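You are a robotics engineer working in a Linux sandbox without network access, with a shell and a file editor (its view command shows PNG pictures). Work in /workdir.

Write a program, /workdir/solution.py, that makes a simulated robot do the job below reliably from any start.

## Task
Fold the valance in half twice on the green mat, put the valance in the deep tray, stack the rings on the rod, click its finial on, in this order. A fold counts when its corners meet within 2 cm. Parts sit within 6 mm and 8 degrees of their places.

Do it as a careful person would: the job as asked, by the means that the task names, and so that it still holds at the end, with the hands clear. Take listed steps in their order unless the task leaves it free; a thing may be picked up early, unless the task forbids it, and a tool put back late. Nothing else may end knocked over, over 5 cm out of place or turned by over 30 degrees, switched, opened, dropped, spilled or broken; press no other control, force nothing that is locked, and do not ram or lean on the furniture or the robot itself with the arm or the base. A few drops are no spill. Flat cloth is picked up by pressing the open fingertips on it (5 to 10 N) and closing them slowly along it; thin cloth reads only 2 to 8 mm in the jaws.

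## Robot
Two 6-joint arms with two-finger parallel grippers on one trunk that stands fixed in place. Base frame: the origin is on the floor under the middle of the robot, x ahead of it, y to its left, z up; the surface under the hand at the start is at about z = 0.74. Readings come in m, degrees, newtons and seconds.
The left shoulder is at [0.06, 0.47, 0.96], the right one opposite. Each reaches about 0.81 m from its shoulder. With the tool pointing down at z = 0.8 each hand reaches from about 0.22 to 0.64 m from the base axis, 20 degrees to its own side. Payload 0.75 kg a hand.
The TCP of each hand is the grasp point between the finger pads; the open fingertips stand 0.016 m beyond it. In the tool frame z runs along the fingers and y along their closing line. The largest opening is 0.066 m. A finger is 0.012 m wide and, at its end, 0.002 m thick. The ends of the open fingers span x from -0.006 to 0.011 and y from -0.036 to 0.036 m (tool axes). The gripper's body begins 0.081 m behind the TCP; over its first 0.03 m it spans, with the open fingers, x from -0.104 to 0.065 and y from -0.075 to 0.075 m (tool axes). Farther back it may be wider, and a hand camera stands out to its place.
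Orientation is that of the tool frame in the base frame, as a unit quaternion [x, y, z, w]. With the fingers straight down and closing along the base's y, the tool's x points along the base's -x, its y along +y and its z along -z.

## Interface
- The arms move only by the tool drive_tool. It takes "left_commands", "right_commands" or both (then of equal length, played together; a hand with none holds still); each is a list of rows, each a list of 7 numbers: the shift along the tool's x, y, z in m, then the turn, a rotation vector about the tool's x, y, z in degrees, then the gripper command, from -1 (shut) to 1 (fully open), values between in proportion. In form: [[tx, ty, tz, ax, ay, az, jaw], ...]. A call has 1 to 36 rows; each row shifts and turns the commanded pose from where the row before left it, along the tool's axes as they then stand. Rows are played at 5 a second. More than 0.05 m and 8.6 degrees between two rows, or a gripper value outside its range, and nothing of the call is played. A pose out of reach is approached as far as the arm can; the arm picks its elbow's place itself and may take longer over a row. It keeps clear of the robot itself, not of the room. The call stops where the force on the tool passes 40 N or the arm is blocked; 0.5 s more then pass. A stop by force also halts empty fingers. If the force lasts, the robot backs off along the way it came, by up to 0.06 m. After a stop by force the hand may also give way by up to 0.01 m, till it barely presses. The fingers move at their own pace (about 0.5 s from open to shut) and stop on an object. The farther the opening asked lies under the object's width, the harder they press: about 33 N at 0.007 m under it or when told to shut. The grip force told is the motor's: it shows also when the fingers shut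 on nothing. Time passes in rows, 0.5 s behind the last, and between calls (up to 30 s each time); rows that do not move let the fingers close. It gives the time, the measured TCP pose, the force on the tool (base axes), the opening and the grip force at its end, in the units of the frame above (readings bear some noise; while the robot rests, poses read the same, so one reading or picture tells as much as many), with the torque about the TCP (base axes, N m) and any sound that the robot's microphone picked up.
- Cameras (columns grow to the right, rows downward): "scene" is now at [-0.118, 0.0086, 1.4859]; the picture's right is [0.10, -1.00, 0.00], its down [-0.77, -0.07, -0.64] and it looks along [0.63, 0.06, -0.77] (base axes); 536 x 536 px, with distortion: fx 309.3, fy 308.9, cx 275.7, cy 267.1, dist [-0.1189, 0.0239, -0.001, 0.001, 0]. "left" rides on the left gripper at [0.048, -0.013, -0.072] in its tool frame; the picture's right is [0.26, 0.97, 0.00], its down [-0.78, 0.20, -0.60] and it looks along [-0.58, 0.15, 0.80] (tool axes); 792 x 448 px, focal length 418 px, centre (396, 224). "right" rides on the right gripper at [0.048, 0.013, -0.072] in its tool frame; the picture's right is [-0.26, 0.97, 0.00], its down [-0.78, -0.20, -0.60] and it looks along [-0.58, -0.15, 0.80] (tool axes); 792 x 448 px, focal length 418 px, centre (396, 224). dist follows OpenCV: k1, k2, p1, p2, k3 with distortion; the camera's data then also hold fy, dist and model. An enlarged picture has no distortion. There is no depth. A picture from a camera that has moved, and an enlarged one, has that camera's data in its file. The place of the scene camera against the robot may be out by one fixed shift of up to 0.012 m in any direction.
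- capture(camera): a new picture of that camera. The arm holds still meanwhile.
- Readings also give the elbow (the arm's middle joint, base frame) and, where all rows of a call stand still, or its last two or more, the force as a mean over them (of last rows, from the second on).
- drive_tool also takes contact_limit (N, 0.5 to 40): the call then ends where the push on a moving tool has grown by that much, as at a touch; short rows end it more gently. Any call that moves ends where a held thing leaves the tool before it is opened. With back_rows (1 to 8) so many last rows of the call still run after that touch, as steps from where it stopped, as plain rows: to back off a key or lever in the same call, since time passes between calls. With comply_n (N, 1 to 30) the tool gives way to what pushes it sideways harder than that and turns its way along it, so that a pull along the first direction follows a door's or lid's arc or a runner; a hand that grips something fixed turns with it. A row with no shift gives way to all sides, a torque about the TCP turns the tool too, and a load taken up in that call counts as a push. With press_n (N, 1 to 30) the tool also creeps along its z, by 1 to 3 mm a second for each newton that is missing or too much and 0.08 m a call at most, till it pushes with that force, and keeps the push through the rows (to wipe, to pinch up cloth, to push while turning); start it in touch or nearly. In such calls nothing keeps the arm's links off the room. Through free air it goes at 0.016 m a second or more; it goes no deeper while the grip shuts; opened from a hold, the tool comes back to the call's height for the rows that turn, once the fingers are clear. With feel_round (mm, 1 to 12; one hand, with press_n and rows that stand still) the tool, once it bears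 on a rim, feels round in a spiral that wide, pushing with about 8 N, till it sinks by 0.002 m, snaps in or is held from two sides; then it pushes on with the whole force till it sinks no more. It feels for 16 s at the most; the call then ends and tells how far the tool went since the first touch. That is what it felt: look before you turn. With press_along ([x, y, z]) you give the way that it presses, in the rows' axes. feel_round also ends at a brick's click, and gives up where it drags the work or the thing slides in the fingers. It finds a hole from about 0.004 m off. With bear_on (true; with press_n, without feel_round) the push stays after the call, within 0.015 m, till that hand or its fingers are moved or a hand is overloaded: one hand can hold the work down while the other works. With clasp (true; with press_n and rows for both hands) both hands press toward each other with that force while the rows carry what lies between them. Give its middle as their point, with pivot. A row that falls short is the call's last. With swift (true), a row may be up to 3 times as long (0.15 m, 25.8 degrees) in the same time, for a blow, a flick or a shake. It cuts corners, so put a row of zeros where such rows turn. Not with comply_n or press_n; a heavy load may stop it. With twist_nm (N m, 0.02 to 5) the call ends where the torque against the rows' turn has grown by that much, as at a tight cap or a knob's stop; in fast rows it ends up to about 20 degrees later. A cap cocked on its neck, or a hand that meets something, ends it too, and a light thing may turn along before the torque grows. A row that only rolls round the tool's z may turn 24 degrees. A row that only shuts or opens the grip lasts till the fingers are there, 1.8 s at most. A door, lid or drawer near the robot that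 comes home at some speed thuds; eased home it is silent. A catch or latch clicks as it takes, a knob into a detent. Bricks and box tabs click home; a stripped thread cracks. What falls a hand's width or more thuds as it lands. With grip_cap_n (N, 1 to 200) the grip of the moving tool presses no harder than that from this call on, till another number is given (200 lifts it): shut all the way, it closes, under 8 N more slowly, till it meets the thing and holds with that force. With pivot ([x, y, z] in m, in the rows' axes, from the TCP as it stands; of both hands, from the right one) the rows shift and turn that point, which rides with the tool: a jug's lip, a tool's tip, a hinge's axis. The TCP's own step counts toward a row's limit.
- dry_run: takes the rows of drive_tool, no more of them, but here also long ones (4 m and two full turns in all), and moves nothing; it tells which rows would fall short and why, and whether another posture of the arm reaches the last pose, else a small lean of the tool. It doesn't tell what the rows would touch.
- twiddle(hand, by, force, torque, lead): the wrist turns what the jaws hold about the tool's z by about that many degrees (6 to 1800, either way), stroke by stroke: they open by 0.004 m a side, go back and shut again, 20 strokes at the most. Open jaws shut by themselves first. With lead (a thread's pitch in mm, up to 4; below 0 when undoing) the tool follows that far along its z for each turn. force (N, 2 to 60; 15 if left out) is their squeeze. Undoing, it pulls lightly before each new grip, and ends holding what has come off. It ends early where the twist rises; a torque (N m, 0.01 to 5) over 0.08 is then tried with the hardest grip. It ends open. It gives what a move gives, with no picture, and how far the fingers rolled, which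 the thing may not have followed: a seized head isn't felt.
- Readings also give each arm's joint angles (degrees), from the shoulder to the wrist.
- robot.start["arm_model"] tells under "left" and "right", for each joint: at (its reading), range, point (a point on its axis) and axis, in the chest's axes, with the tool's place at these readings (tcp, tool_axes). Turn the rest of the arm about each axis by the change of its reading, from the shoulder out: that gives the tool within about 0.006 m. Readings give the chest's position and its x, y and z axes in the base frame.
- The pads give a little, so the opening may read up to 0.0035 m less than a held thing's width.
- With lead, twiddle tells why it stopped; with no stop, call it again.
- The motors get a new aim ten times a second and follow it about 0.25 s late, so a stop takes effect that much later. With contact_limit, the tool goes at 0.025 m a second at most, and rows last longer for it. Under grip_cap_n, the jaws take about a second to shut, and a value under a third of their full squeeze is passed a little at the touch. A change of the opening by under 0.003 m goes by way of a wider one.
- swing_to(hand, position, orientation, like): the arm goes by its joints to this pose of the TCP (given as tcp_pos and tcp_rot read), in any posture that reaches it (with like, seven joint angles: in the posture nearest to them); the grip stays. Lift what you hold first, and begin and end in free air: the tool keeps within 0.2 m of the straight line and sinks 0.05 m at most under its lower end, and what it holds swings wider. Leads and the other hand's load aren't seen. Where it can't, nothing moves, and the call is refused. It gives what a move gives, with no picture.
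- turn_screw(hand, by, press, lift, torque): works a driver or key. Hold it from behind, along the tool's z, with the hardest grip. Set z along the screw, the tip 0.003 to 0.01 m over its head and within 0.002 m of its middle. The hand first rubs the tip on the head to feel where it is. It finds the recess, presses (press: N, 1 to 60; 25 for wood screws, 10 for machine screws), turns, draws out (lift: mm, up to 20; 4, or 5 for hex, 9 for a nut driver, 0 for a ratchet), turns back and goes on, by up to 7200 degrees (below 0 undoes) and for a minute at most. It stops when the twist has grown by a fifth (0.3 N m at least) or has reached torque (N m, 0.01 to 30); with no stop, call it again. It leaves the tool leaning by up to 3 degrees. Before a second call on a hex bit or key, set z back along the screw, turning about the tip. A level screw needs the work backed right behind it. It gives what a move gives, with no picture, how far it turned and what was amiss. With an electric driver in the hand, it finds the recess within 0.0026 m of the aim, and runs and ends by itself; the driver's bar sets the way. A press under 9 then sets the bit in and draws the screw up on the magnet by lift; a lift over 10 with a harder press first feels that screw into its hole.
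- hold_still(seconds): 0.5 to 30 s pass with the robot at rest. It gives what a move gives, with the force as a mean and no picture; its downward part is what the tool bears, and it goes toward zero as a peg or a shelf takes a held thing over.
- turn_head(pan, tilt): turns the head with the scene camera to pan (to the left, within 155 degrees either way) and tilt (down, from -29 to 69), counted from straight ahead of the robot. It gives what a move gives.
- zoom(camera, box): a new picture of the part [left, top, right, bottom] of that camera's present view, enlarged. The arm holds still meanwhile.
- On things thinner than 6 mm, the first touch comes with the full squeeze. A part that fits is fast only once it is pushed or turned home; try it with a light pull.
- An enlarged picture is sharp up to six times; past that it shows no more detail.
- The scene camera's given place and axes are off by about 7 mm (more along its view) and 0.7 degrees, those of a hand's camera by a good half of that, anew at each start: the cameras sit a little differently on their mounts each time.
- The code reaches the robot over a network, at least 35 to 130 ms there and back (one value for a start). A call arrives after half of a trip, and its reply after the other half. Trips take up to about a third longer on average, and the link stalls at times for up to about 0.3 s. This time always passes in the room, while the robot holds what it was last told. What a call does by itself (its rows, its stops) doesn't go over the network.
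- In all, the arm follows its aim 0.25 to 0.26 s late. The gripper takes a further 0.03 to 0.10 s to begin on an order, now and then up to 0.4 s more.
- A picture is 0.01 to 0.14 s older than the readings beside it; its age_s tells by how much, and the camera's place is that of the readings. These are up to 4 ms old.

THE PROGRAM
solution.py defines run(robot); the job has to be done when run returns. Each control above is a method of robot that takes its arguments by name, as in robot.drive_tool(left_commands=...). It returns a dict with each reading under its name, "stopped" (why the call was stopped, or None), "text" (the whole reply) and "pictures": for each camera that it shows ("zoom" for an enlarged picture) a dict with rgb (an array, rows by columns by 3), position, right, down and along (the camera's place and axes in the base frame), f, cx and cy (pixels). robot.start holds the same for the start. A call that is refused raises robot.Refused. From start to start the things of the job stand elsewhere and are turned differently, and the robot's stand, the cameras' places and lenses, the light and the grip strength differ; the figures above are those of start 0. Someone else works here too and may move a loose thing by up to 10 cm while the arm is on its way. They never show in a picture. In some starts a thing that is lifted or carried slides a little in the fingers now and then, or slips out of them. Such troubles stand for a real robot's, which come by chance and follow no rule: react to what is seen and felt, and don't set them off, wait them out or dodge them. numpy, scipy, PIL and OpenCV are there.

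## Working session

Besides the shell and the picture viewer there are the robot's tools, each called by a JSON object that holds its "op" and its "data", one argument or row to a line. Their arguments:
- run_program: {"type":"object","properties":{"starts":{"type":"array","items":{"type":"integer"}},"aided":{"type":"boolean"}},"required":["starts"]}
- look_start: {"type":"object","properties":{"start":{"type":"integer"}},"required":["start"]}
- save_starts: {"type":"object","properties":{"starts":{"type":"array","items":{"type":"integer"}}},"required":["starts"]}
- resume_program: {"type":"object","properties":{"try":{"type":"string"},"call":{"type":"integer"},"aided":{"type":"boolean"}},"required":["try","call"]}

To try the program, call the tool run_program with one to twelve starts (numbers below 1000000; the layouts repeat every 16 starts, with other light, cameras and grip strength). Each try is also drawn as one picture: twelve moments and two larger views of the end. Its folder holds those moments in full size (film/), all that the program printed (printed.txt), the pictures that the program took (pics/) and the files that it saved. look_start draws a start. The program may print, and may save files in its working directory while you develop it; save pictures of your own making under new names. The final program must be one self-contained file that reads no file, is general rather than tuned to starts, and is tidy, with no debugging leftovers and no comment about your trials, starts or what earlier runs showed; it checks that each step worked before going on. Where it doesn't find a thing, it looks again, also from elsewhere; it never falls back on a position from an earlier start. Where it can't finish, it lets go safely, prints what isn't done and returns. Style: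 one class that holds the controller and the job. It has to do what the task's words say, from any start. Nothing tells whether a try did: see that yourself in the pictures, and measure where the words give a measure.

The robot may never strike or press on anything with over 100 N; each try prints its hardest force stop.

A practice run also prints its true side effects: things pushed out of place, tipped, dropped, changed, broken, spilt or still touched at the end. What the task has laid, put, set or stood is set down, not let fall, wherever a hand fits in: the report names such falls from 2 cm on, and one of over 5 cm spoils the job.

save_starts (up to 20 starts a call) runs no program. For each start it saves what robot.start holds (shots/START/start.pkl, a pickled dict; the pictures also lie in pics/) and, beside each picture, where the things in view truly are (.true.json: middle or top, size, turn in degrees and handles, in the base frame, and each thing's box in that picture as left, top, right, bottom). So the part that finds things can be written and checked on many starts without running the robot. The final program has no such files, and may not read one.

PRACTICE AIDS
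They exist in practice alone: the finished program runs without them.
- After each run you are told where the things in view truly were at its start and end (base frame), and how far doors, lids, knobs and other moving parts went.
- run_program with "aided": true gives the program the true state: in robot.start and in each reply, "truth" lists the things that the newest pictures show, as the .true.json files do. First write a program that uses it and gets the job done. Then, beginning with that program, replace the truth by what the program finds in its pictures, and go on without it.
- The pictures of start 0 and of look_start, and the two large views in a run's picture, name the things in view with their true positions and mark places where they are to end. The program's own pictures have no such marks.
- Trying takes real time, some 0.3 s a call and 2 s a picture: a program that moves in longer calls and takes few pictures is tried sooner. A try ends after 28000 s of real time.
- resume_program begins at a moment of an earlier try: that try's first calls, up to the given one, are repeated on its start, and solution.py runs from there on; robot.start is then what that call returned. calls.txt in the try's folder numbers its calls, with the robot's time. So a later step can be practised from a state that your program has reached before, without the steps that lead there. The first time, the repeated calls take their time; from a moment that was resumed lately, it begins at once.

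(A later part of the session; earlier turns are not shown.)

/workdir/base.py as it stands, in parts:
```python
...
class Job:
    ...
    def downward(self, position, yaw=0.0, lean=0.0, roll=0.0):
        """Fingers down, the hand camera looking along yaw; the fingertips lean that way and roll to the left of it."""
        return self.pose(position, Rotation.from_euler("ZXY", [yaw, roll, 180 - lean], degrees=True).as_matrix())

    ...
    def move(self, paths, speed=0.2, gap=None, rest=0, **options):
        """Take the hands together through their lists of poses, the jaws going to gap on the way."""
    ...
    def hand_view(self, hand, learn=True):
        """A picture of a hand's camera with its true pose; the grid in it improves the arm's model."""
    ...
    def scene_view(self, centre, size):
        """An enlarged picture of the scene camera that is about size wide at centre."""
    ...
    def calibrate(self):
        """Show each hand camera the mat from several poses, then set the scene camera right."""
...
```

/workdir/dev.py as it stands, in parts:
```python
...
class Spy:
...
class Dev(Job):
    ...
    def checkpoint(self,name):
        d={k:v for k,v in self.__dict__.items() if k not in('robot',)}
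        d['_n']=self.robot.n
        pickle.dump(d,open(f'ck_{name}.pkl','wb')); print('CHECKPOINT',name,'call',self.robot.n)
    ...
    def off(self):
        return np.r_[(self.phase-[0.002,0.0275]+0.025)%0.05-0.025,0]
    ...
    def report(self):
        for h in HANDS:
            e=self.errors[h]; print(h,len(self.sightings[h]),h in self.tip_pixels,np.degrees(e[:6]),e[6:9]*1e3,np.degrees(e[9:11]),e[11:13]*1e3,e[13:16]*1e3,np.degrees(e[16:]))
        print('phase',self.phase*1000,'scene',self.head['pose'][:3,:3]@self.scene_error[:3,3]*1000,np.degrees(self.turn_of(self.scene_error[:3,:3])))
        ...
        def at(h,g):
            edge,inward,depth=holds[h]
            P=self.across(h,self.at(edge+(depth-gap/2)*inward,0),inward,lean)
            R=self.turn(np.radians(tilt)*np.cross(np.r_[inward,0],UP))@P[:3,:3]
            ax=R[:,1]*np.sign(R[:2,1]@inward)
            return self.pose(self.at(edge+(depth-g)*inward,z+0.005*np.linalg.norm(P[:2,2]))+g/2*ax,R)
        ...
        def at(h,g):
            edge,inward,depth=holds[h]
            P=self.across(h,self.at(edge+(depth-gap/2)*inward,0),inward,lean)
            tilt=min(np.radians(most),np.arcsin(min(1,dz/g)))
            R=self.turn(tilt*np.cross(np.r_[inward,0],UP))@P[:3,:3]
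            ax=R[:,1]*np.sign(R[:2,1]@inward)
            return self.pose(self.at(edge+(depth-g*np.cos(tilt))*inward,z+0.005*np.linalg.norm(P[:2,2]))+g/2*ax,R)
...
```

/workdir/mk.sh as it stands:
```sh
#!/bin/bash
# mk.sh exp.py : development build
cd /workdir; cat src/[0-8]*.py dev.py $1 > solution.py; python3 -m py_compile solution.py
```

View /workdir/v/t.png

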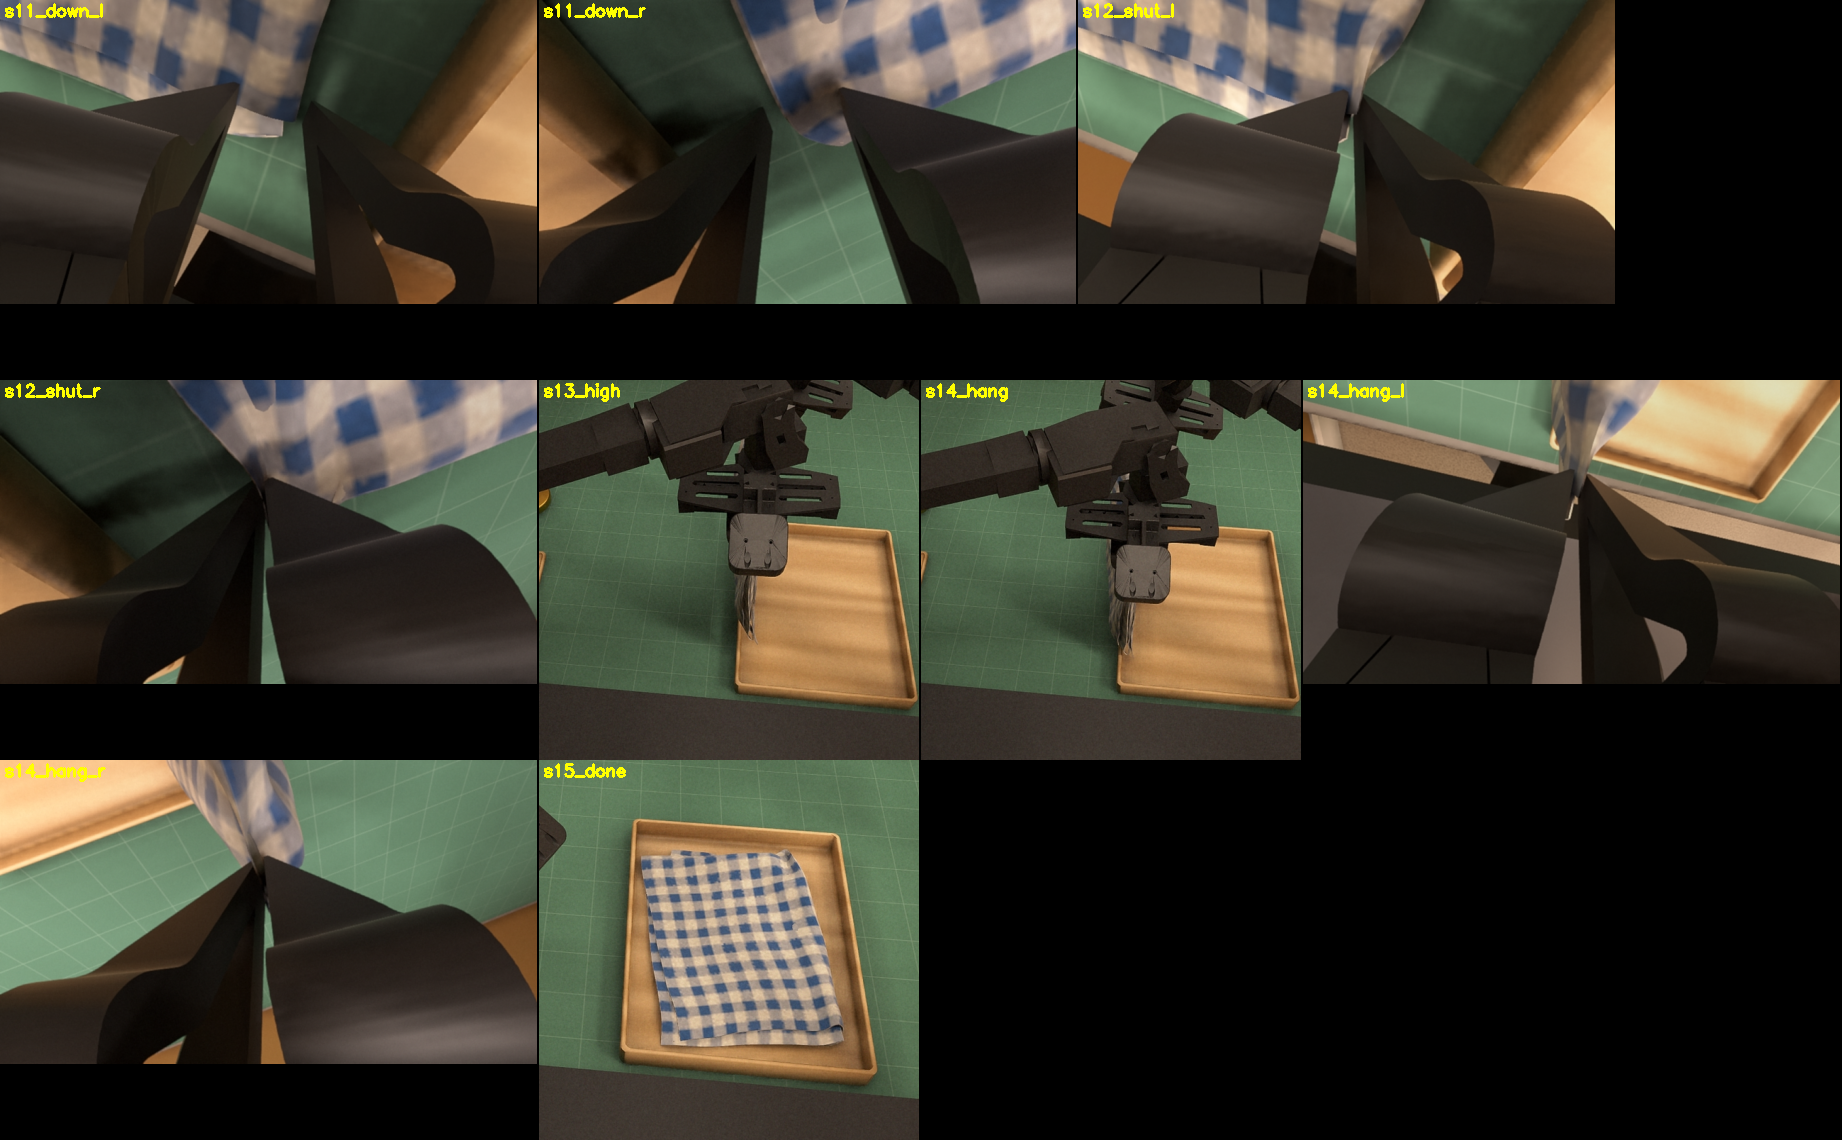

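```bash
cd /workdir; python3 - <<'E'
import json,numpy as np
for s in range(16):
    T=json.load(open(f'shots/{s}/pics/000_scene.true.json'))['things']
    g=lambda n:[t for t in T if t['name']==n]
    v=g('valance')[0]; c=np.array(v['own_corners'])[:,:2]; d=c[3]-c[1]
    print(s,'mat',g('green mat')[0]['top'][:2],'B',c[1],'ang',round(np.degrees(np.arctan2(d[1],d[0])),1),'len',round(np.linalg.norm(d),3),'C-B',(c[2]-c[1]).round(3),'tray',[(t['centre'][:2],t['yaw']+90) for t in g('deep tray')],'rt',[(t['centre'][:2],t['yaw']+90) for t in g('curtain ring tray')],'rod',[t['centre'][:2] for t in g('curtain ring rod')])
E
cat t_cl.py; ls runs/020_start0 runs/007_start0 runs/008_start0 runs/006*
```

```text
0 mat [0.612, 0.069] B [ 0.331 -0.185] ang 65.6 len 0.538 C-B [0.094 0.272] tray [([0.427, -0.34], -12.0)] rt [([0.337, 0.375], 3.0)] rod [[0.562, 0.37]]
1 mat [0.612, 0.019] B [ 0.331 -0.234] ang 65.6 len 0.537 C-B [0.094 0.272] tray [([0.424, -0.367], 3.0)] rt [([0.35, 0.316], -1.0)] rod [[0.518, 0.31]]
2 mat [0.612, 0.019] B [ 0.331 -0.234] ang 65.6 len 0.537 C-B [0.094 0.272] tray [([0.403, -0.368], 2.0)] rt [([0.333, 0.324], 2.0)] rod [[0.515, 0.31]]
3 mat [0.612, 0.019] B [ 0.331 -0.235] ang 65.6 len 0.538 C-B [0.094 0.272] tray [([0.405, -0.377], -4.0)] rt [([0.328, 0.318], 5.0)] rod [[0.578, 0.329]]
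4 mat [0.612, 0.019] B [ 0.331 -0.235] ang 65.6 len 0.538 C-B [0.094 0.272] tray [] rt [([0.319, 0.312], 1.0)] rod [[0.509, 0.308]]
5 mat [0.612, 0.019] B [ 0.331 -0.235] ang 65.6 len 0.538 C-B [0.094 0.272] tray [([0.449, -0.38], 8.0)] rt [([0.349, 0.303], -4.0)] rod [[0.546, 0.359]]
6 mat [0.662, 0.119] B [ 0.381 -0.134] ang 65.6 len 0.538 C-B [0.094 0.272] tray [([0.496, -0.274], -5.0)] rt [([0.38, 0.415], 0.0)] rod [[0.617, 0.416]]
7 mat [0.662, 0.069] B [ 0.381 -0.185] ang 65.6 len 0.538 C-B [0.094 0.272] tray [([0.481, -0.342], -2.0)] rt [([0.381, 0.369], -11.0)] rod [[0.572, 0.378]]
8 mat [0.612, 0.019] B [ 0.331 -0.235] ang 65.6 len 0.538 C-B [0.094 0.272] tray [([0.408, -0.383], -4.0)] rt [([0.354, 0.343], -2.0)] rod [[0.54, 0.323]]
9 mat [0.612, 0.019] B [ 0.331 -0.234] ang 65.6 len 0.537 C-B [0.094 0.272] tray [([0.433, -0.38], -8.0)] rt [([0.341, 0.322], -4.0)] rod [[0.514, 0.314]]
10 mat [0.612, 0.119] B [ 0.331 -0.134] ang 65.6 len 0.537 C-B [0.094 0.272] tray [([0.423, -0.28], 7.0)] rt [([0.338, 0.412], 6.0)] rod [[0.515, 0.41]]
11 mat [0.612, 0.019] B [ 0.331 -0.235] ang 65.6 len 0.538 C-B [0.094 0.272] tray [([0.428, -0.372], -4.0)] rt [([0.324, 0.329], 7.0)] rod [[0.569, 0.324]]
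12 mat [0.612, 0.019] B [ 0.331 -0.235] ang 65.6 len 0.538 C-B [0.094 0.272] tray [] rt [([0.331, 0.327], 9.0)] rod [[0.564, 0.403]]
13 mat [0.612, 0.119] B [ 0.331 -0.135] ang 65.6 len 0.538 C-B [0.094 0.272] tray [([0.385, -0.279], -4.0)] rt [([0.34, 0.415], 5.0)] rod [[0.517, 0.483]]
14 mat [0.612, 0.019] B [ 0.331 -0.235] ang 65.6 len 0.538 C-B [0.094 0.272] tray [([0.446, -0.391], 9.0)] rt [([0.331, 0.313], 1.0)] rod [[0.626, 0.327]]
15 mat [0.612, 0.019] B [ 0.313 -0.233] ang 66.0 len 0.538 C-B [0.094 0.273] tray [([0.387, -0.39], 2.0)] rt [([0.315, 0.333], 2.0)] rod [[0.521, 0.307]]
import sys,glob,pickle,cv2,numpy as np,subprocess
subprocess.run('cat src/[0-8]*.py > base.py',shell=True)
from base import *
j=Job.__new__(Job); ims=[]
for f,c,s in (('007_start0/s01_start',(0.45,0.05),0.7),('011_start0/s06_flat',(0.45,0.03),0.7),('014_start0/s07_laid',(0.45,0.03),0.7),('012_start0/s11_done',(0.42,0.03),0.5)):
    v=pickle.load(open(f'runs/{f}.pkl','rb')); j.scene_view=lambda a,b:v
    k=j.see_cloth(c,s); o=k['outline']
    print(f,[(j.extreme(o,d)*1000).round().astype(int).tolist() for d in ((-1,-1),(-1,1),(1,1),(1,-1))], cv2.contourArea(o.astype(np.float32),True))
    im=k['rgb'].copy(); im[k['mask']^ndimage.binary_erosion(k['mask'])]=(255,0,0); ims.append(cv2.resize(im,(700,700)))
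cv2.imwrite('v/t.png',np.hstack(ims[:2])[...,::-1])
runs/006_start21:
D.pkl
calls.txt
film
film.png
pics
printed.txt
solution.py

runs/006_start38:
D.pkl
calls.txt
film
film.png
pics
printed.txt
solution.py

runs/007_start0:
calls.txt
ck_cal.pkl
film
film.png
pics
printed.txt
s01_start.pkl
s01_start.png
s02_down_l.pkl
s02_down_l.png
s02_down_r.pkl
s02_down_r.png
s03_lift.pkl
s03_lift.png
s03_lift_l.pkl
s03_lift_l.png
s03_lift_r.pkl
s03_lift_r.png
solution.py

runs/008_start0:
calls.txt
ck_hang.pkl
film
film.png
pics
printed.txt
s02_down_l.pkl
s02_down_l.png
s02_down_r.pkl
s02_down_r.png
s03_lift.pkl
s03_lift.png
s03_lift_l.pkl
s03_lift_l.png
s03_lift_r.pkl
s03_lift_r.png
s04_mid.pkl
s04_mid.png
s05_hang.pkl
s05_hang.png
s05_hang_l.pkl
s05_hang_l.png
s05_hang_r.pkl
s05_hang_r.png
solution.py

runs/020_start0:
calls.txt
ck_flat.pkl
ck_hang.pkl
film
film.png
pics
printed.txt
s02_hang.pkl
s02_hang.png
s03_laid.pkl
s03_laid.png
s04_flat.pkl
s04_flat.png
solution.py
```

```bash
cd /workdir; sed -i "s#('011_start0/s06_flat',(0.45,0.03),0.7)#('020_start0/s04_flat',(0.48,0.03),0.7)#" t_cl.py; python3 t_cl.py; python3 -c "
import cv2,numpy as np
a=cv2.imread('v/t.png'); b=cv2.imread('runs/007_start0/s01_start.png'); b=cv2.resize(b,(700,700),interpolation=cv2.INTER_CUBIC)
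cv2.imwrite('v/t.png',np.hstack([b,a]))"
```

```text
007_start0/s01_start [[327, -188], [263, 98], [552, 300], [423, -155]] 0.10083900010551428
020_start0/s04_flat [[269, -128], [294, 218], [727, 198], [737, -134]] 0.15583200146647241
014_start0/s07_laid [[295, -127], [312, 217], [902, 259], [889, -193]] 0.22364150004790068
012_start0/s11_done [[331, -112], [314, 220], [540, 249], [556, -117]] 0.08191049935680231
```

View /workdir/v/t.png

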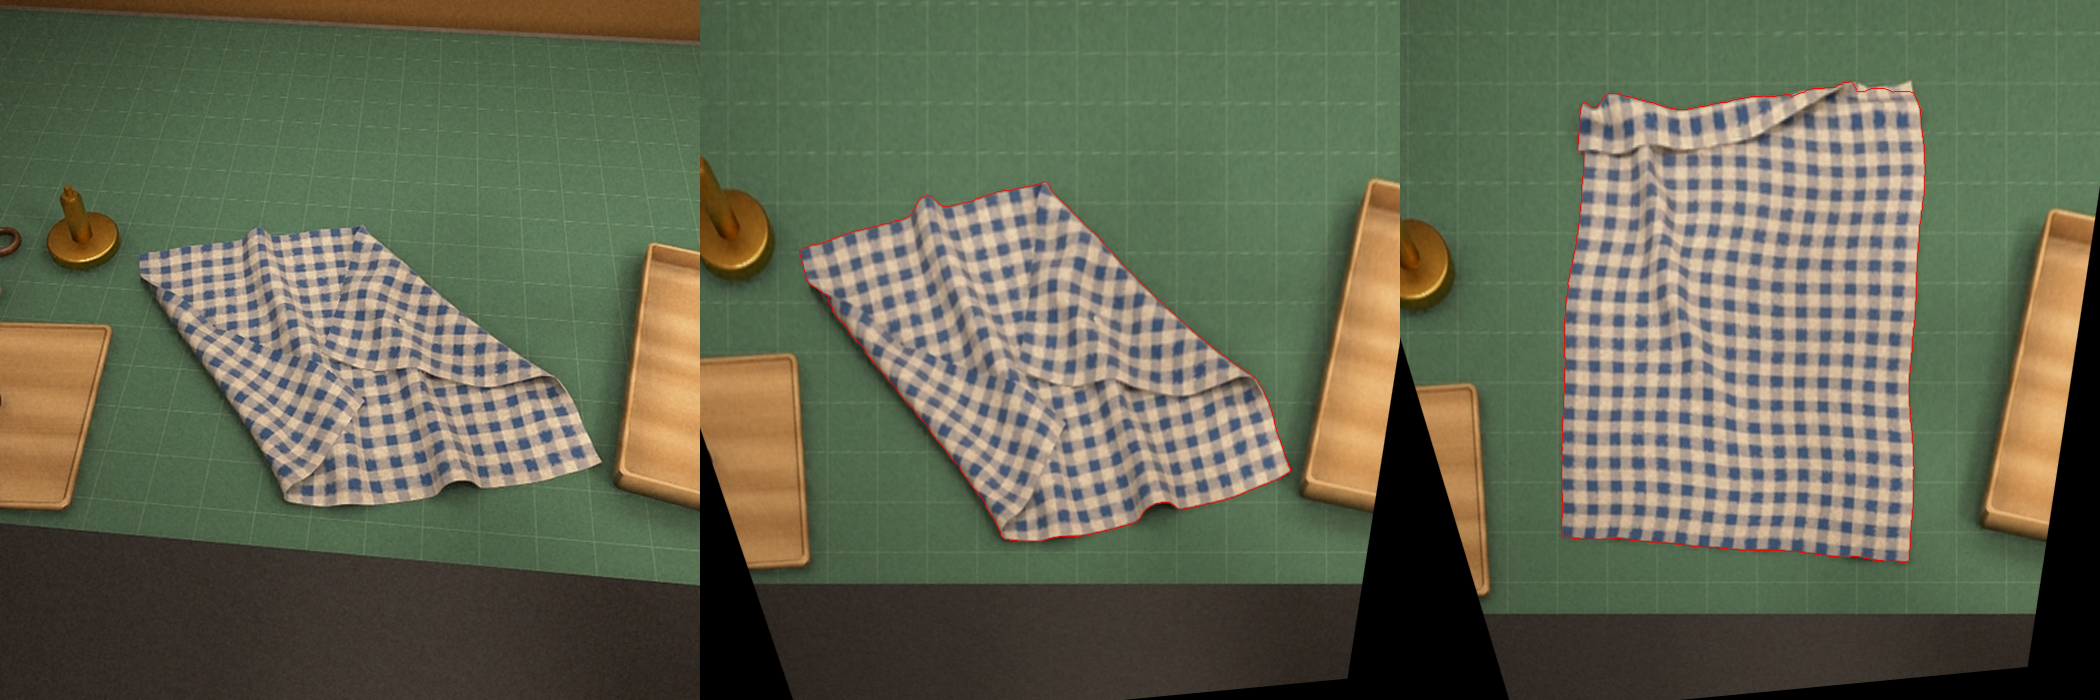

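```bash
cd /workdir; cat > e29.py <<'E'
def run(robot):
    j=Dev(Spy(robot)); j.verbose=False
    j.calibrate(); j.report(); j.checkpoint('cal')
    D={'off':j.off(),'truth':{}}
    def keep():
        for t in j.robot.last.get('truth',[]): D['truth'][(t['name'],tuple(t.get('centre',t.get('top'))))]=t
    for n,c,s in (('all',(0.48,0.0),1.1),('cloth',(0.46,0.05),0.65),('tray',(0.43,-0.33),0.55),('rings',(0.44,0.43),0.55)):
        D[n]=j.scene_view(j.at(c,0),s); keep()
    rod=np.array([t for k,t in D['truth'].items() if k[0]=='curtain ring rod'][0]['centre'])+j.off()
    D['rod']=j.scene_view(j.at(rod,0.04),0.2)
    j.move({'left':j.downward(j.at((0.36,0.42),0.22),0)},rest=1); D['h1']=j.hand_view('left'); keep()
    j.move({'left':j.downward(j.at(rod[:2]-[0.07,0],0.12),0)},rest=1); D['h2']=j.hand_view('left'); keep()
    pickle.dump(D,open('D.pkl','wb'))
E
./mk.sh e29.py
```

```text
(no output)
```

{"op": "run_program", "data": {
  "starts": [1,2,4,5,6,7,10,12,13,15],
  "aided": true
}}

```text
start 1: the program ran to its end; ended at 21 s after 29 calls; force stops 0; side effects: none; picture: runs/037_start1/film.png
truly, at the start (base frame, m): valance middle [0.434, 0.012, 0.746], its own corners [[0.379, -0.011, 0.742], [0.331, -0.234, 0.745], [0.425, 0.038, 0.754], [0.553, 0.255, 0.742]], 60% lying open; green mat top [0.612, 0.019, 0.74], turned -90.0 degrees; order tray top [0.424, -0.367, 0.745], turned -87.0 degrees; curtain ring rod middle [0.518, 0.31, 0.785], turned -88.0 degrees; curtain ring middle [0.314, 0.292, 0.75], turned 15.0 degrees; curtain ring middle [0.425, 0.269, 0.75], turned -77.0 degrees; curtain ring middle [0.402, 0.348, 0.75], turned -133.0 degrees; curtain ring middle [0.417, 0.468, 0.745], turned -103.0 degrees; curtain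 ring middle [0.626, 0.294, 0.745], turned 119.0 degrees; ball finial middle [0.306, 0.545, 0.755], turned 1.0 degrees; curtain ring tray middle [0.35, 0.316, 0.744], turned -91.0 degrees; deep tray middle [0.424, -0.367, 0.755], turned -87.0 degrees
truly, at the end (base frame, m): valance middle [0.434, 0.012, 0.746], its own corners [[0.379, -0.011, 0.742], [0.331, -0.234, 0.745], [0.425, 0.038, 0.754], [0.553, 0.255, 0.742]], 60% lying open; green mat top [0.612, 0.019, 0.74], turned -90.0 degrees; order tray top [0.424, -0.367, 0.745], turned -87.0 degrees; curtain ring rod middle [0.518, 0.31, 0.785], turned -88.0 degrees; curtain ring middle [0.314, 0.292, 0.75], turned 15.0 degrees; curtain ring middle [0.425, 0.269, 0.75], turned -77.0 degrees; curtain ring middle [0.402, 0.348, 0.75], turned -133.0 degrees; curtain ring middle [0.417, 0.468, 0.745], turned -103.0 degrees; curtain ring middle [0.626, 0.294, 0.745], turned 119.0 degrees; ball finial middle [0.306, 0.545, 0.755], turned 1.0 degrees; curtain ring tray middle [0.35, 0.316, 0.744], turned -91.0 degrees; deep tray middle [0.424, -0.367, 0.755], turned -87.0 degrees; bobbin case middle [0.35, -0.62, 0.747], turned -90.0 degrees; hem guide middle [0.275, -0.664, 0.748], turned -90.0 degrees; bobbin cover middle [0.445, -0.625, 0.758], turned -90.0 degrees; wound bobbin middle [0.35, -0.69, 0.746], turned -90.0 degrees
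left 5 True [-1.2 -0.2  0.5  3.7  2.7 -0.8] [ 6.4 -3.1 -0.5] [0.4 0. ] [-0.2 -0.1] [ 0.2 -3.1 -3.2] [ 0.1  0.3 -0. ]
right 5 True [ 0.4 -0.3  0.  -1.4  1.3  0.9] [-1.5  1.7 -2.8] [-0.1  0. ] [ 0.6 -0.5] [-3.3 -2.3  3.7] [0.2 0.1 0.1]
phase [296.9 177.5] scene [-13.1  -5.8  12.2] [ 0.5 -0.   0.3]
CHECKPOINT cal call 20

start 2: the program ran to its end; ended at 20 s after 29 calls; force stops 0; side effects: none; picture: runs/037_start2/film.png
truly, at the start (base frame, m): valance middle [0.434, 0.012, 0.746], its own corners [[0.379, -0.011, 0.742], [0.331, -0.234, 0.745], [0.425, 0.038, 0.754], [0.553, 0.255, 0.742]], 60% lying open; green mat top [0.612, 0.019, 0.74], turned -90.0 degrees; order tray top [0.403, -0.368, 0.745], turned -88.0 degrees; curtain ring rod middle [0.515, 0.31, 0.785], turned -90.0 degrees; curtain ring middle [0.314, 0.296, 0.75], turned 159.0 degrees; curtain ring middle [0.361, 0.484, 0.745], turned -103.0 degrees; curtain ring middle [0.489, 0.515, 0.745], turned -98.0 degrees; curtain ring middle [0.4, 0.371, 0.75], turned 6.0 degrees; curtain ring middle [0.564, 0.398, 0.745], turned 35.0 degrees; ball finial middle [0.256, 0.357, 0.76], turned 80.0 degrees; curtain ring tray middle [0.333, 0.324, 0.744], turned -88.0 degrees; deep tray middle [0.403, -0.368, 0.755], turned -88.0 degrees
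truly, at the end (base frame, m): valance middle [0.434, 0.012, 0.746], its own corners [[0.379, -0.011, 0.742], [0.331, -0.234, 0.745], [0.425, 0.038, 0.754], [0.553, 0.255, 0.742]], 60% lying open; green mat top [0.612, 0.019, 0.74], turned -90.0 degrees; order tray top [0.403, -0.368, 0.745], turned -88.0 degrees; curtain ring rod middle [0.515, 0.31, 0.785], turned -90.0 degrees; curtain ring middle [0.314, 0.296, 0.75], turned 159.0 degrees; curtain ring middle [0.361, 0.484, 0.745], turned -103.0 degrees; curtain ring middle [0.489, 0.515, 0.745], turned -98.0 degrees; curtain ring middle [0.4, 0.371, 0.75], turned 6.0 degrees; curtain ring middle [0.564, 0.398, 0.745], turned 35.0 degrees; ball finial middle [0.256, 0.357, 0.76], turned 80.0 degrees; curtain ring tray middle [0.333, 0.324, 0.744], turned -88.0 degrees; deep tray middle [0.403, -0.368, 0.755], turned -88.0 degrees; bobbin case middle [0.35, -0.62, 0.747], turned -90.0 degrees; hem guide middle [0.275, -0.664, 0.748], turned -90.0 degrees; bobbin cover middle [0.445, -0.625, 0.758], turned -90.0 degrees; wound bobbin middle [0.35, -0.69, 0.746], turned -90.0 degrees
left 5 True [-0.1 -0.1  0.4  0.1  0.8 -1.8] [ 4.7  1.5 -0.1] [ 0.  -0.1] [-0.2 -0.1] [ 2.9 -1.8 -0.6] [ 0.1 -0.4  0. ]
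right 5 True [ 0.1 -0.2  0.4 -0.4  1.5 -3.4] [ 5.7  2.3 -2. ] [ 0.  -0.1] [ 0.6 -0.2] [-5.6  2.3  0.3] [-0.3 -0.5 -0. ]
phase [301.7 179.5] scene [  8.8  -0.3 -20.6] [-0.3  0.5 -0.6]
CHECKPOINT cal call 20

start 4: the program ran to its end; ended at 21 s after 29 calls; force stops 0; side effects: none; picture: runs/037_start4/film.png
truly, at the start (base frame, m): valance middle [0.434, 0.011, 0.746], its own corners [[0.379, -0.011, 0.742], [0.331, -0.235, 0.745], [0.425, 0.037, 0.754], [0.553, 0.255, 0.742]], 60% lying open; green mat top [0.612, 0.019, 0.74], turned -90.0 degrees; curtain ring rod middle [0.509, 0.308, 0.785], turned -93.0 degrees; curtain ring middle [0.266, 0.476, 0.745], turned 109.0 degrees; curtain ring middle [0.514, 0.398, 0.745], turned -169.0 degrees; curtain ring middle [0.595, 0.374, 0.745], turned -69.0 degrees; curtain ring middle [0.309, 0.332, 0.75], turned -82.0 degrees; curtain ring middle [0.349, 0.44, 0.745], turned 33.0 degrees; ball finial middle [0.427, 0.483, 0.755], turned 74.0 degrees; curtain ring tray middle [0.319, 0.312, 0.744], turned -89.0 degrees
truly, at the end (base frame, m): valance middle [0.434, 0.011, 0.746], its own corners [[0.379, -0.011, 0.742], [0.331, -0.235, 0.745], [0.425, 0.037, 0.754], [0.553, 0.255, 0.742]], 60% lying open; green mat top [0.612, 0.019, 0.74], turned -90.0 degrees; order tray top [0.416, -0.393, 0.745], turned -90.0 degrees; curtain ring rod middle [0.509, 0.308, 0.785], turned -93.0 degrees; curtain ring middle [0.266, 0.476, 0.745], turned 109.0 degrees; curtain ring middle [0.514, 0.398, 0.745], turned -169.0 degrees; curtain ring middle [0.595, 0.374, 0.745], turned -69.0 degrees; curtain ring middle [0.309, 0.332, 0.75], turned -82.0 degrees; curtain ring middle [0.349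, 0.44, 0.745], turned 33.0 degrees; ball finial middle [0.427, 0.483, 0.755], turned 74.0 degrees; curtain ring tray middle [0.319, 0.312, 0.744], turned -89.0 degrees; deep tray middle [0.416, -0.393, 0.755], turned -90.0 degrees; bobbin case middle [0.35, -0.62, 0.747], turned -90.0 degrees; hem guide middle [0.275, -0.664, 0.748], turned -90.0 degrees; bobbin cover middle [0.445, -0.625, 0.758], turned -90.0 degrees; wound bobbin middle [0.35, -0.69, 0.746], turned -90.0 degrees
left 5 True [ 1.1  0.  -0.3 -3.5  0.1 -1.7] [-2.2  3.  -1.4] [-0.2  0.1] [-0.  -0.1] [0.  0.7 6.2] [ 0.2 -0.2 -0.2]
right 5 True [ 1.3  0.  -0.2 -4.3 -0.5 -5.8] [-2.5  4.1 -1.9] [-0.2 -0. ] [ 0.5 -0.4] [1.3 2.9 2.3] [-0.5  0.   0. ]
phase [301.5 177.9] scene [ 2.1 -8.6  0.7] [ 0.5 -0.4  0.3]
CHECKPOINT cal call 20

start 5: the program ran to its end; ended at 22 s after 29 calls; force stops 0; side effects: none; picture: runs/037_start5/film.png
truly, at the start (base frame, m): valance middle [0.434, 0.011, 0.746], its own corners [[0.379, -0.011, 0.742], [0.331, -0.235, 0.745], [0.425, 0.037, 0.754], [0.553, 0.255, 0.742]], 60% lying open; green mat top [0.612, 0.019, 0.74], turned -90.0 degrees; order tray top [0.449, -0.38, 0.745], turned -82.0 degrees; curtain ring rod middle [0.546, 0.359, 0.785], turned -87.0 degrees; curtain ring middle [0.371, 0.455, 0.745], turned -77.0 degrees; curtain ring middle [0.284, 0.34, 0.75], turned -44.0 degrees; curtain ring middle [0.39, 0.335, 0.75], turned -100.0 degrees; curtain ring middle [0.304, 0.263, 0.75], turned -14.0 degrees; curtain ring middle [0.316, 0.565, 0.745], turned -18.0 degrees; ball finial middle [0.418, 0.263, 0.76], turned -94.0 degrees; curtain ring tray middle [0.349, 0.303, 0.744], turned -94.0 degrees; deep tray middle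 [0.449, -0.38, 0.755], turned -82.0 degrees
truly, at the end (base frame, m): valance middle [0.434, 0.011, 0.746], its own corners [[0.379, -0.011, 0.742], [0.331, -0.235, 0.745], [0.425, 0.037, 0.754], [0.553, 0.255, 0.742]], 60% lying open; green mat top [0.612, 0.019, 0.74], turned -90.0 degrees; order tray top [0.449, -0.38, 0.745], turned -82.0 degrees; curtain ring rod middle [0.546, 0.359, 0.785], turned -87.0 degrees; curtain ring middle [0.371, 0.455, 0.745], turned -77.0 degrees; curtain ring middle [0.284, 0.34, 0.75], turned -44.0 degrees; curtain ring middle [0.39, 0.335, 0.75], turned -100.0 degrees; curtain ring middle [0.304, 0.263, 0.75], turned -14.0 degrees; curtain ring middle [0.316, 0.565, 0.745], turned -18.0 degrees; ball finial middle [0.418, 0.263, 0.76], turned -94.0 degrees; curtain ring tray middle [0.349, 0.303, 0.744], turned -94.0 degrees; bobbin case middle [0.35, -0.62, 0.747], turned -90.0 degrees; hem guide middle [0.275, -0.664, 0.748], turned -90.0 degrees; deep tray middle [0.449, -0.38, 0.755], turned -82.0 degrees; bobbin cover middle [0.445, -0.625, 0.758], turned -90.0 degrees; wound bobbin middle [0.35, -0.69, 0.746], turned -90.0 degrees
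left 5 True [-0.4 -0.1  0.1  1.  -2.5  1.2] [-4.5  1.5  0.4] [0.1 0.1] [-0.3 -0.1] [-2.2  0.6 -0.3] [ 0.1 -0.2 -0. ]
right 5 True [-0.5 -0.1 -0.2  1.5 -1.9  4.8] [-5.3  1.4 -2.8] [0.2 0. ] [ 0.4 -0.4] [0.8 0.4 2. ] [-0.2  0.  -0. ]
phase [305.1 179.6] scene [ 12.7  -2.8 -10.6] [-0.1 -0.8  0.6]
CHECKPOINT cal call 20

start 6: the program ran to its end; ended at 21 s after 29 calls; force stops 0; side effects: none; picture: runs/037_start6/film.png
truly, at the start (base frame, m): valance middle [0.483, 0.112, 0.746], its own corners [[0.429, 0.089, 0.742], [0.381, -0.134, 0.745], [0.475, 0.138, 0.754], [0.603, 0.356, 0.742]], 60% lying open; green mat top [0.662, 0.119, 0.74], turned -90.0 degrees; order tray top [0.496, -0.274, 0.745], turned -95.0 degrees; curtain ring rod middle [0.617, 0.416, 0.785], turned -116.0 degrees; curtain ring middle [0.31, 0.45, 0.75], turned -90.0 degrees; curtain ring middle [0.484, 0.541, 0.745], turned -103.0 degrees; curtain ring middle [0.311, 0.38, 0.75], turned -69.0 degrees; curtain ring middle [0.363, 0.548, 0.745], turned -85.0 degrees; curtain ring middle [0.575, 0.513, 0.745], turned 91.0 degrees; ball finial middle [0.436, 0.362, 0.76], turned -115.0 degrees; curtain ring tray middle [0.38, 0.415, 0.744], turned -90.0 degrees; deep tray middle [0.496, -0.274, 0.755], turned -95.0 degrees
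truly, at the end (base frame, m): valance middle [0.483, 0.112, 0.746], its own corners [[0.429, 0.089, 0.742], [0.381, -0.134, 0.745], [0.475, 0.138, 0.754], [0.603, 0.356, 0.742]], 60% lying open; green mat top [0.662, 0.119, 0.74], turned -90.0 degrees; order tray top [0.496, -0.274, 0.745], turned -95.0 degrees; curtain ring rod middle [0.617, 0.416, 0.785], turned -116.0 degrees; curtain ring middle [0.31, 0.45, 0.75], turned -90.0 degrees; curtain ring middle [0.484, 0.541, 0.745], turned -103.0 degrees; curtain ring middle [0.311, 0.38, 0.75], turned -69.0 degrees; curtain ring middle [0.363, 0.548, 0.745], turned -85.0 degrees; curtain ring middle [0.575, 0.513, 0.745], turned 91.0 degrees; ball finial middle [0.436, 0.362, 0.76], turned -115.0 degrees; curtain ring tray middle [0.38, 0.415, 0.744], turned -90.0 degrees; hem guide middle [0.325, -0.564, 0.748], turned -90.0 degrees; bobbin case middle [0.4, -0.52, 0.747], turned -90.0 degrees; wound bobbin middle [0.4, -0.59, 0.746], turned -90.0 degrees; guide thumb nut middle [0.32, -0.655, 0.745], turned -90.0 degrees; bobbin cover middle [0.495, -0.525, 0.758], turned -90.0 degrees
left 5 True [ 0.7 -0.2  0.  -2.4 -0.2 -2.8] [-4.9  4.1 -0.7] [-0.1  0.2] [-0.2  0. ] [-2.4 -1.8 -2.5] [ 0.5 -0.1 -0. ]
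right 5 False [ 0.8  0.4 -0.6 -2.1  0.1 -2.3] [-7.1  3.4 -0.1] [-0.3 -0.2] [-0.  -0.2] [-2.5 -3.1 -5.9] [ 0.  0. -0.]
phase [297.9 179.9] scene [  3.8   8.5 -12.2] [ 0.2  0.7 -0. ]
CHECKPOINT cal call 20

start 7: the program ran to its end; ended at 20 s after 29 calls; force stops 0; side effects: none; picture: runs/037_start7/film.png
truly, at the start (base frame, m): valance middle [0.484, 0.061, 0.746], its own corners [[0.429, 0.039, 0.742], [0.381, -0.185, 0.745], [0.475, 0.087, 0.754], [0.603, 0.305, 0.742]], 60% lying open; green mat top [0.662, 0.069, 0.74], turned -90.0 degrees; order tray top [0.481, -0.342, 0.745], turned -92.0 degrees; curtain ring rod middle [0.572, 0.378, 0.785], turned -83.0 degrees; curtain ring middle [0.331, 0.412, 0.75], turned -101.0 degrees; curtain ring middle [0.531, 0.566, 0.745], turned -132.0 degrees; curtain ring middle [0.535, 0.462, 0.745], turned -94.0 degrees; curtain ring middle [0.406, 0.329, 0.75], turned 119.0 degrees; curtain ring middle [0.435, 0.403, 0.75], turned 25.0 degrees; ball finial middle [0.68, 0.358, 0.755], turned -26.0 degrees; curtain ring tray middle [0.381, 0.369, 0.744], turned -101.0 degrees; deep tray middle [0.481, -0.342, 0.755], turned -92.0 degrees
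truly, at the end (base frame, m): valance middle [0.484, 0.061, 0.746], its own corners [[0.429, 0.039, 0.742], [0.381, -0.185, 0.745], [0.475, 0.087, 0.754], [0.603, 0.305, 0.742]], 60% lying open; green mat top [0.662, 0.069, 0.74], turned -90.0 degrees; order tray top [0.481, -0.342, 0.745], turned -92.0 degrees; curtain ring rod middle [0.572, 0.378, 0.785], turned -83.0 degrees; curtain ring middle [0.331, 0.412, 0.75], turned -101.0 degrees; curtain ring middle [0.531, 0.566, 0.745], turned -132.0 degrees; curtain ring middle [0.535, 0.462, 0.745], turned -94.0 degrees; curtain ring middle [0.406, 0.329, 0.75], turned 119.0 degrees; curtain ring middle [0.435, 0.403, 0.75], turned 25.0 degrees; ball finial middle [0.68, 0.358, 0.755], turned -26.0 degrees; curtain ring tray middle [0.381, 0.369, 0.744], turned -101.0 degrees; hem guide middle [0.325, -0.614, 0.748], turned -90.0 degrees; bobbin case middle [0.4, -0.57, 0.747], turned -90.0 degrees; deep tray middle [0.481, -0.342, 0.755], turned -92.0 degrees; wound bobbin middle [0.4, -0.64, 0.746], turned -90.0 degrees; bobbin cover middle [0.495, -0.575, 0.758], turned -90.0 degrees
left 0 False [0. 0. 0. 0. 0. 0.] [0. 0. 0.] [0. 0.] [0. 0.] [0. 0. 0.] [0. 0. 0.]
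right 5 True [-1.5 -0.1 -0.3  5.   0.4  2.6] [-9.9 -5.3 -1.7] [0.2 0.1] [0.1 0.7] [-6.6  1.8  3.2] [-0.1  0.   0.1]
phase [ 291.9 -171.5] scene [-18.7  -5.5   4.4] [-0.4  0.2  0.5]
CHECKPOINT cal call 20

start 10: the program ran to its end; ended at 22 s after 29 calls; force stops 0; side effects: none; picture: runs/037_start10/film.png
truly, at the start (base frame, m): valance middle [0.433, 0.112, 0.746], its own corners [[0.379, 0.089, 0.742], [0.331, -0.134, 0.745], [0.425, 0.138, 0.754], [0.553, 0.355, 0.742]], 60% lying open; green mat top [0.612, 0.119, 0.74], turned -90.0 degrees; order tray top [0.423, -0.28, 0.745], turned -83.0 degrees; curtain ring rod middle [0.515, 0.41, 0.785], turned -90.0 degrees; curtain ring middle [0.393, 0.452, 0.75], turned -167.0 degrees; curtain ring middle [0.272, 0.369, 0.75], turned -84.0 degrees; curtain ring middle [0.336, 0.447, 0.75], turned -84.0 degrees; curtain ring middle [0.271, 0.567, 0.745], turned 139.0 degrees; curtain ring middle [0.544, 0.495, 0.745], turned -46.0 degrees; ball finial middle [0.446, 0.615, 0.755], turned -19.0 degrees; curtain ring tray middle [0.338, 0.412, 0.744], turned -84.0 degrees; deep tray middle [0.423, -0.28, 0.755], turned -83.0 degrees
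truly, at the end (base frame, m): valance middle [0.433, 0.112, 0.746], its own corners [[0.379, 0.089, 0.742], [0.331, -0.134, 0.745], [0.425, 0.138, 0.754], [0.553, 0.355, 0.742]], 60% lying open; green mat top [0.612, 0.119, 0.74], turned -90.0 degrees; order tray top [0.423, -0.28, 0.745], turned -83.0 degrees; curtain ring rod middle [0.515, 0.41, 0.785], turned -90.0 degrees; curtain ring middle [0.393, 0.452, 0.75], turned -167.0 degrees; curtain ring middle [0.272, 0.369, 0.75], turned -84.0 degrees; curtain ring middle [0.336, 0.447, 0.75], turned -84.0 degrees; curtain ring middle [0.271, 0.567, 0.745], turned 139.0 degrees; curtain ring middle [0.544, 0.495, 0.745], turned -46.0 degrees; ball finial middle [0.446, 0.615, 0.755], turned -19.0 degrees; curtain ring tray middle [0.338, 0.412, 0.744], turned -84.0 degrees; hem guide middle [0.275, -0.564, 0.748], turned -90.0 degrees; bobbin case middle [0.35, -0.52, 0.747], turned -90.0 degrees; wound bobbin middle [0.35, -0.59, 0.746], turned -90.0 degrees; bobbin cover middle [0.445, -0.525, 0.758], turned -90.0 degrees; guide thumb nut middle [0.27, -0.655, 0.745], turned -90.0 degrees
left 5 True [-0.6 -0.1  0.2  1.9 -1.5 -0.8] [ 0.5  3.5 -0.2] [0.1 0.1] [ 0.1 -0.2] [ 1.9 -1.4 -1.6] [ 0.2  0.2 -0. ]
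right 5 True [ 0.1  0.  -0.4 -0.1  0.8 -3.7] [ 4.6  5.3 -3.3] [-0.1 -0.1] [ 0.5 -0.2] [ 8.7 -1.4 -8.4] [ 0.4 -0.3  0.1]
phase [306.5 183. ] scene [ 12.2   9.4 -15.5] [-0.1 -0.   0.6]
CHECKPOINT cal call 20

start 12: the program ran to its end; ended at 21 s after 29 calls; force stops 0; side effects: none; picture: runs/037_start12/film.png
truly, at the start (base frame, m): valance middle [0.434, 0.011, 0.746], its own corners [[0.379, -0.011, 0.742], [0.331, -0.235, 0.745], [0.425, 0.037, 0.754], [0.553, 0.255, 0.742]], 60% lying open; green mat top [0.612, 0.019, 0.74], turned -90.0 degrees; order tray top [0.443, -0.374, 0.745], turned -93.0 degrees; curtain ring rod middle [0.564, 0.403, 0.785], turned -23.0 degrees; curtain ring middle [0.34, 0.377, 0.75], turned -72.0 degrees; curtain ring middle [0.371, 0.544, 0.745], turned -168.0 degrees; curtain ring middle [0.493, 0.271, 0.745], turned -88.0 degrees; curtain ring middle [0.276, 0.366, 0.75], turned 33.0 degrees; curtain ring middle [0.32, 0.465, 0.745], turned 135.0 degrees; ball finial middle [0.408, 0.304, 0.76], turned -81.0 degrees; curtain ring tray middle [0.331, 0.327, 0.744], turned -81.0 degrees
truly, at the end (base frame, m): valance middle [0.434, 0.011, 0.746], its own corners [[0.379, -0.011, 0.742], [0.331, -0.235, 0.745], [0.425, 0.037, 0.754], [0.553, 0.255, 0.742]], 60% lying open; green mat top [0.612, 0.019, 0.74], turned -90.0 degrees; order tray top [0.443, -0.374, 0.745], turned -93.0 degrees; curtain ring rod middle [0.564, 0.403, 0.785], turned -23.0 degrees; curtain ring middle [0.34, 0.377, 0.75], turned -72.0 degrees; curtain ring middle [0.371, 0.544, 0.745], turned -168.0 degrees; curtain ring middle [0.493, 0.271, 0.745], turned -88.0 degrees; curtain ring middle [0.276, 0.366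, 0.75], turned 33.0 degrees; curtain ring middle [0.32, 0.465, 0.745], turned 135.0 degrees; ball finial middle [0.408, 0.304, 0.76], turned -81.0 degrees; curtain ring tray middle [0.331, 0.327, 0.744], turned -81.0 degrees; deep tray middle [0.443, -0.374, 0.755], turned -93.0 degrees; bobbin case middle [0.35, -0.62, 0.747], turned -90.0 degrees; hem guide middle [0.275, -0.664, 0.748], turned -90.0 degrees; bobbin cover middle [0.445, -0.625, 0.758], turned -90.0 degrees; wound bobbin middle [0.35, -0.69, 0.746], turned -90.0 degrees
left 5 True [ 0.   0.2  0.3 -0.1  0.6 -1.8] [ 3.3 -0.1  0.5] [ 0.1 -0.3] [0.2 0.3] [ 2.1  1.1 -4.1] [ 0.  -0.3 -0.1]
right 5 True [-0.9  0.1 -0.4  2.8 -1.1 -1.3] [-6.3 -3.2 -2.1] [0.1 0. ] [ 0.3 -0.1] [ 0.9 -6.3  4.6] [-0.2  0.1  0.5]
phase [302.4 177. ] scene [-9.4  3.7 -0.7] [-0.1 -0.4  0.2]
CHECKPOINT cal call 20

start 13: the program ran to its end; ended at 20 s after 29 calls; force stops 0; side effects: none; picture: runs/037_start13/film.png
truly, at the start (base frame, m): valance middle [0.434, 0.111, 0.746], its own corners [[0.379, 0.089, 0.742], [0.331, -0.135, 0.745], [0.425, 0.137, 0.754], [0.553, 0.355, 0.742]], 60% lying open; green mat top [0.612, 0.119, 0.74], turned -90.0 degrees; order tray top [0.385, -0.279, 0.745], turned -94.0 degrees; curtain ring rod middle [0.517, 0.483, 0.785], turned -1.0 degrees; curtain ring middle [0.392, 0.601, 0.745], turned 141.0 degrees; curtain ring middle [0.273, 0.375, 0.75], turned -85.0 degrees; curtain ring middle [0.422, 0.373, 0.75], turned 163.0 degrees; curtain ring middle [0.622, 0.487, 0.745], turned -118.0 degrees; curtain ring middle [0.531, 0.391, 0.745], turned -131.0 degrees; ball finial middle [0.282, 0.552, 0.755], turned -98.0 degrees; curtain ring tray middle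 [0.34, 0.415, 0.744], turned -85.0 degrees; deep tray middle [0.385, -0.279, 0.755], turned -94.0 degrees
truly, at the end (base frame, m): valance middle [0.434, 0.111, 0.746], its own corners [[0.379, 0.089, 0.742], [0.331, -0.135, 0.745], [0.425, 0.137, 0.754], [0.553, 0.355, 0.742]], 60% lying open; green mat top [0.612, 0.119, 0.74], turned -90.0 degrees; order tray top [0.385, -0.279, 0.745], turned -94.0 degrees; curtain ring rod middle [0.517, 0.483, 0.785], turned -1.0 degrees; curtain ring middle [0.392, 0.601, 0.745], turned 141.0 degrees; curtain ring middle [0.273, 0.375, 0.75], turned -85.0 degrees; curtain ring middle [0.422, 0.373, 0.75], turned 163.0 degrees; curtain ring middle [0.622, 0.487, 0.745], turned -118.0 degrees; curtain ring middle [0.531, 0.391, 0.745], turned -131.0 degrees; ball finial middle [0.282, 0.552, 0.755], turned -98.0 degrees; curtain ring tray middle [0.34, 0.415, 0.744], turned -85.0 degrees; hem guide middle [0.275, -0.564, 0.748], turned -90.0 degrees; bobbin case middle [0.35, -0.52, 0.747], turned -90.0 degrees; wound bobbin middle [0.35, -0.59, 0.746], turned -90.0 degrees; deep tray middle [0.385, -0.279, 0.755], turned -94.0 degrees; bobbin cover middle [0.445, -0.525, 0.758], turned -90.0 degrees
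left 5 True [ 0.  -0.1  0.1 -0.  -0.1  2.9] [-6.  -5.7 -0.1] [-0.   0.2] [-0.2  0.2] [-7.2  2.6  1.6] [-0.1 -0.2  0. ]
right 5 True [-0.4  0.3 -0.2  1.4 -0.7  1.6] [-10.4  -8.9  -0.3] [-0.  -0.2] [0.5 0.8] [ 5.1  0.5 -7.8] [ 0.4 -0.5  0.2]
phase [296.  172.2] scene [-1.2  0.6  0.7] [ 0.6  0.2 -0.4]
CHECKPOINT cal call 20

start 15: the program ran to its end; ended at 20 s after 29 calls; force stops 0; side effects: none; picture: runs/037_start15/film.png
truly, at the start (base frame, m): valance middle [0.415, 0.013, 0.746], its own corners [[0.36, -0.009, 0.742], [0.313, -0.233, 0.745], [0.407, 0.04, 0.755], [0.532, 0.258, 0.742]], 60% lying open; green mat top [0.612, 0.019, 0.74], turned -90.0 degrees; order tray top [0.387, -0.39, 0.745], turned -88.0 degrees; curtain ring rod middle [0.521, 0.307, 0.785], turned -87.0 degrees; curtain ring middle [0.317, 0.298, 0.75], turned -21.0 degrees; curtain ring middle [0.247, 0.295, 0.75], turned -88.0 degrees; curtain ring middle [0.382, 0.31, 0.75], turned -12.0 degrees; curtain ring middle [0.479, 0.386, 0.745], turned -172.0 degrees; curtain ring middle [0.613, 0.345, 0.745], turned 119.0 degrees; ball finial middle [0.379, 0.488, 0.755], turned -105.0 degrees; curtain ring tray middle [0.315, 0.333, 0.744], turned -88.0 degrees; deep tray middle [0.387, -0.39, 0.755], turned -88.0 degrees
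truly, at the end (base frame, m): valance middle [0.415, 0.013, 0.746], its own corners [[0.36, -0.009, 0.742], [0.313, -0.233, 0.745], [0.407, 0.04, 0.755], [0.532, 0.258, 0.742]], 60% lying open; green mat top [0.612, 0.019, 0.74], turned -90.0 degrees; order tray top [0.387, -0.39, 0.745], turned -88.0 degrees; curtain ring rod middle [0.521, 0.307, 0.785], turned -87.0 degrees; curtain ring middle [0.317, 0.298, 0.75], turned -21.0 degrees; curtain ring middle [0.247, 0.295, 0.75], turned -88.0 degrees; curtain ring middle [0.382, 0.31, 0.75], turned -12.0 degrees; curtain ring middle [0.479, 0.386, 0.745], turned -172.0 degrees; curtain ring middle [0.613, 0.345, 0.745], turned 119.0 degrees; ball finial middle [0.379, 0.488, 0.755], turned -105.0 degrees; curtain ring tray middle [0.315, 0.333, 0.744], turned -88.0 degrees; deep tray middle [0.387, -0.39, 0.755], turned -88.0 degrees; bobbin case middle [0.35, -0.62, 0.747], turned -90.0 degrees; hem guide middle [0.275, -0.664, 0.748], turned -90.0 degrees; bobbin cover middle [0.445, -0.625, 0.758], turned -90.0 degrees; wound bobbin middle [0.35, -0.69, 0.746], turned -90.0 degrees
left 5 True [-0.5 -0.1  0.2  1.8 -1.2 -1.4] [-2.1 -0.1 -0.4] [0.1 0.1] [-0.1  0. ] [-0.9  1.8 -0.1] [ 0.1  0.2 -0.1]
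right 5 True [ 0.6  0.1 -0.1 -2.2  1.3 -0.1] [ 5.2  4.8 -1.8] [-0.1 -0.1] [ 0.3 -0.5] [1.6 3.6 3. ] [-0.3  0.1 -0.1]
phase [303.  179.7] scene [ 3.6  1.2 -4.6] [-0.1 -0.3  0.4]
CHECKPOINT cal call 20
```

```bash
cd /workdir; ls runs | tail -11
```

```text
036_start0
037_start1
037_start10
037_start12
037_start13
037_start15
037_start2
037_start4
037_start5
037_start6
037_start7
```

```bash
cd /workdir; ls runs/037_start7/pics | head -30; python3 - <<'E'
import pickle,cv2,numpy as np,glob
S=[1,2,4,5,6,7,10,12,13,15]
ims=[]
for s in S:
    D=pickle.load(open(f'runs/037_start{s}/D.pkl','rb')); im=D['cloth']['rgb'][130:430].copy(); cv2.putText(im,str(s),(5,20),0,0.7,(255,255,0),2); ims.append(im)
f=sorted(glob.glob('runs/037_start7/pics/*left.png')); 
for k in (1,3): ims.append(cv2.resize(cv2.imread(f[k])[...,::-1],(ims[0].shape[1],300)))
cv2.imwrite('v/t.png',np.vstack([np.hstack(ims[i:i+3]) for i in (0,3,6,9)])[...,::-1]); print(ims[0].shape)
E
```

```text
000_left.json
000_left.png
000_right.json
000_right.png
000_scene.json
000_scene.png
004_left.json
004_left.png
005_right.json
005_right.png
008_left.json
008_left.png
009_right.json
009_right.png
011_left.json
011_left.png
012_right.json
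012_right.png
014_left.json
014_left.png
015_right.json
015_right.png
018_left.json
018_left.png
019_right.json
019_right.png
021_zoom.json
021_zoom.png
022_zoom.json
022_zoom.png
(300, 536, 3)
```

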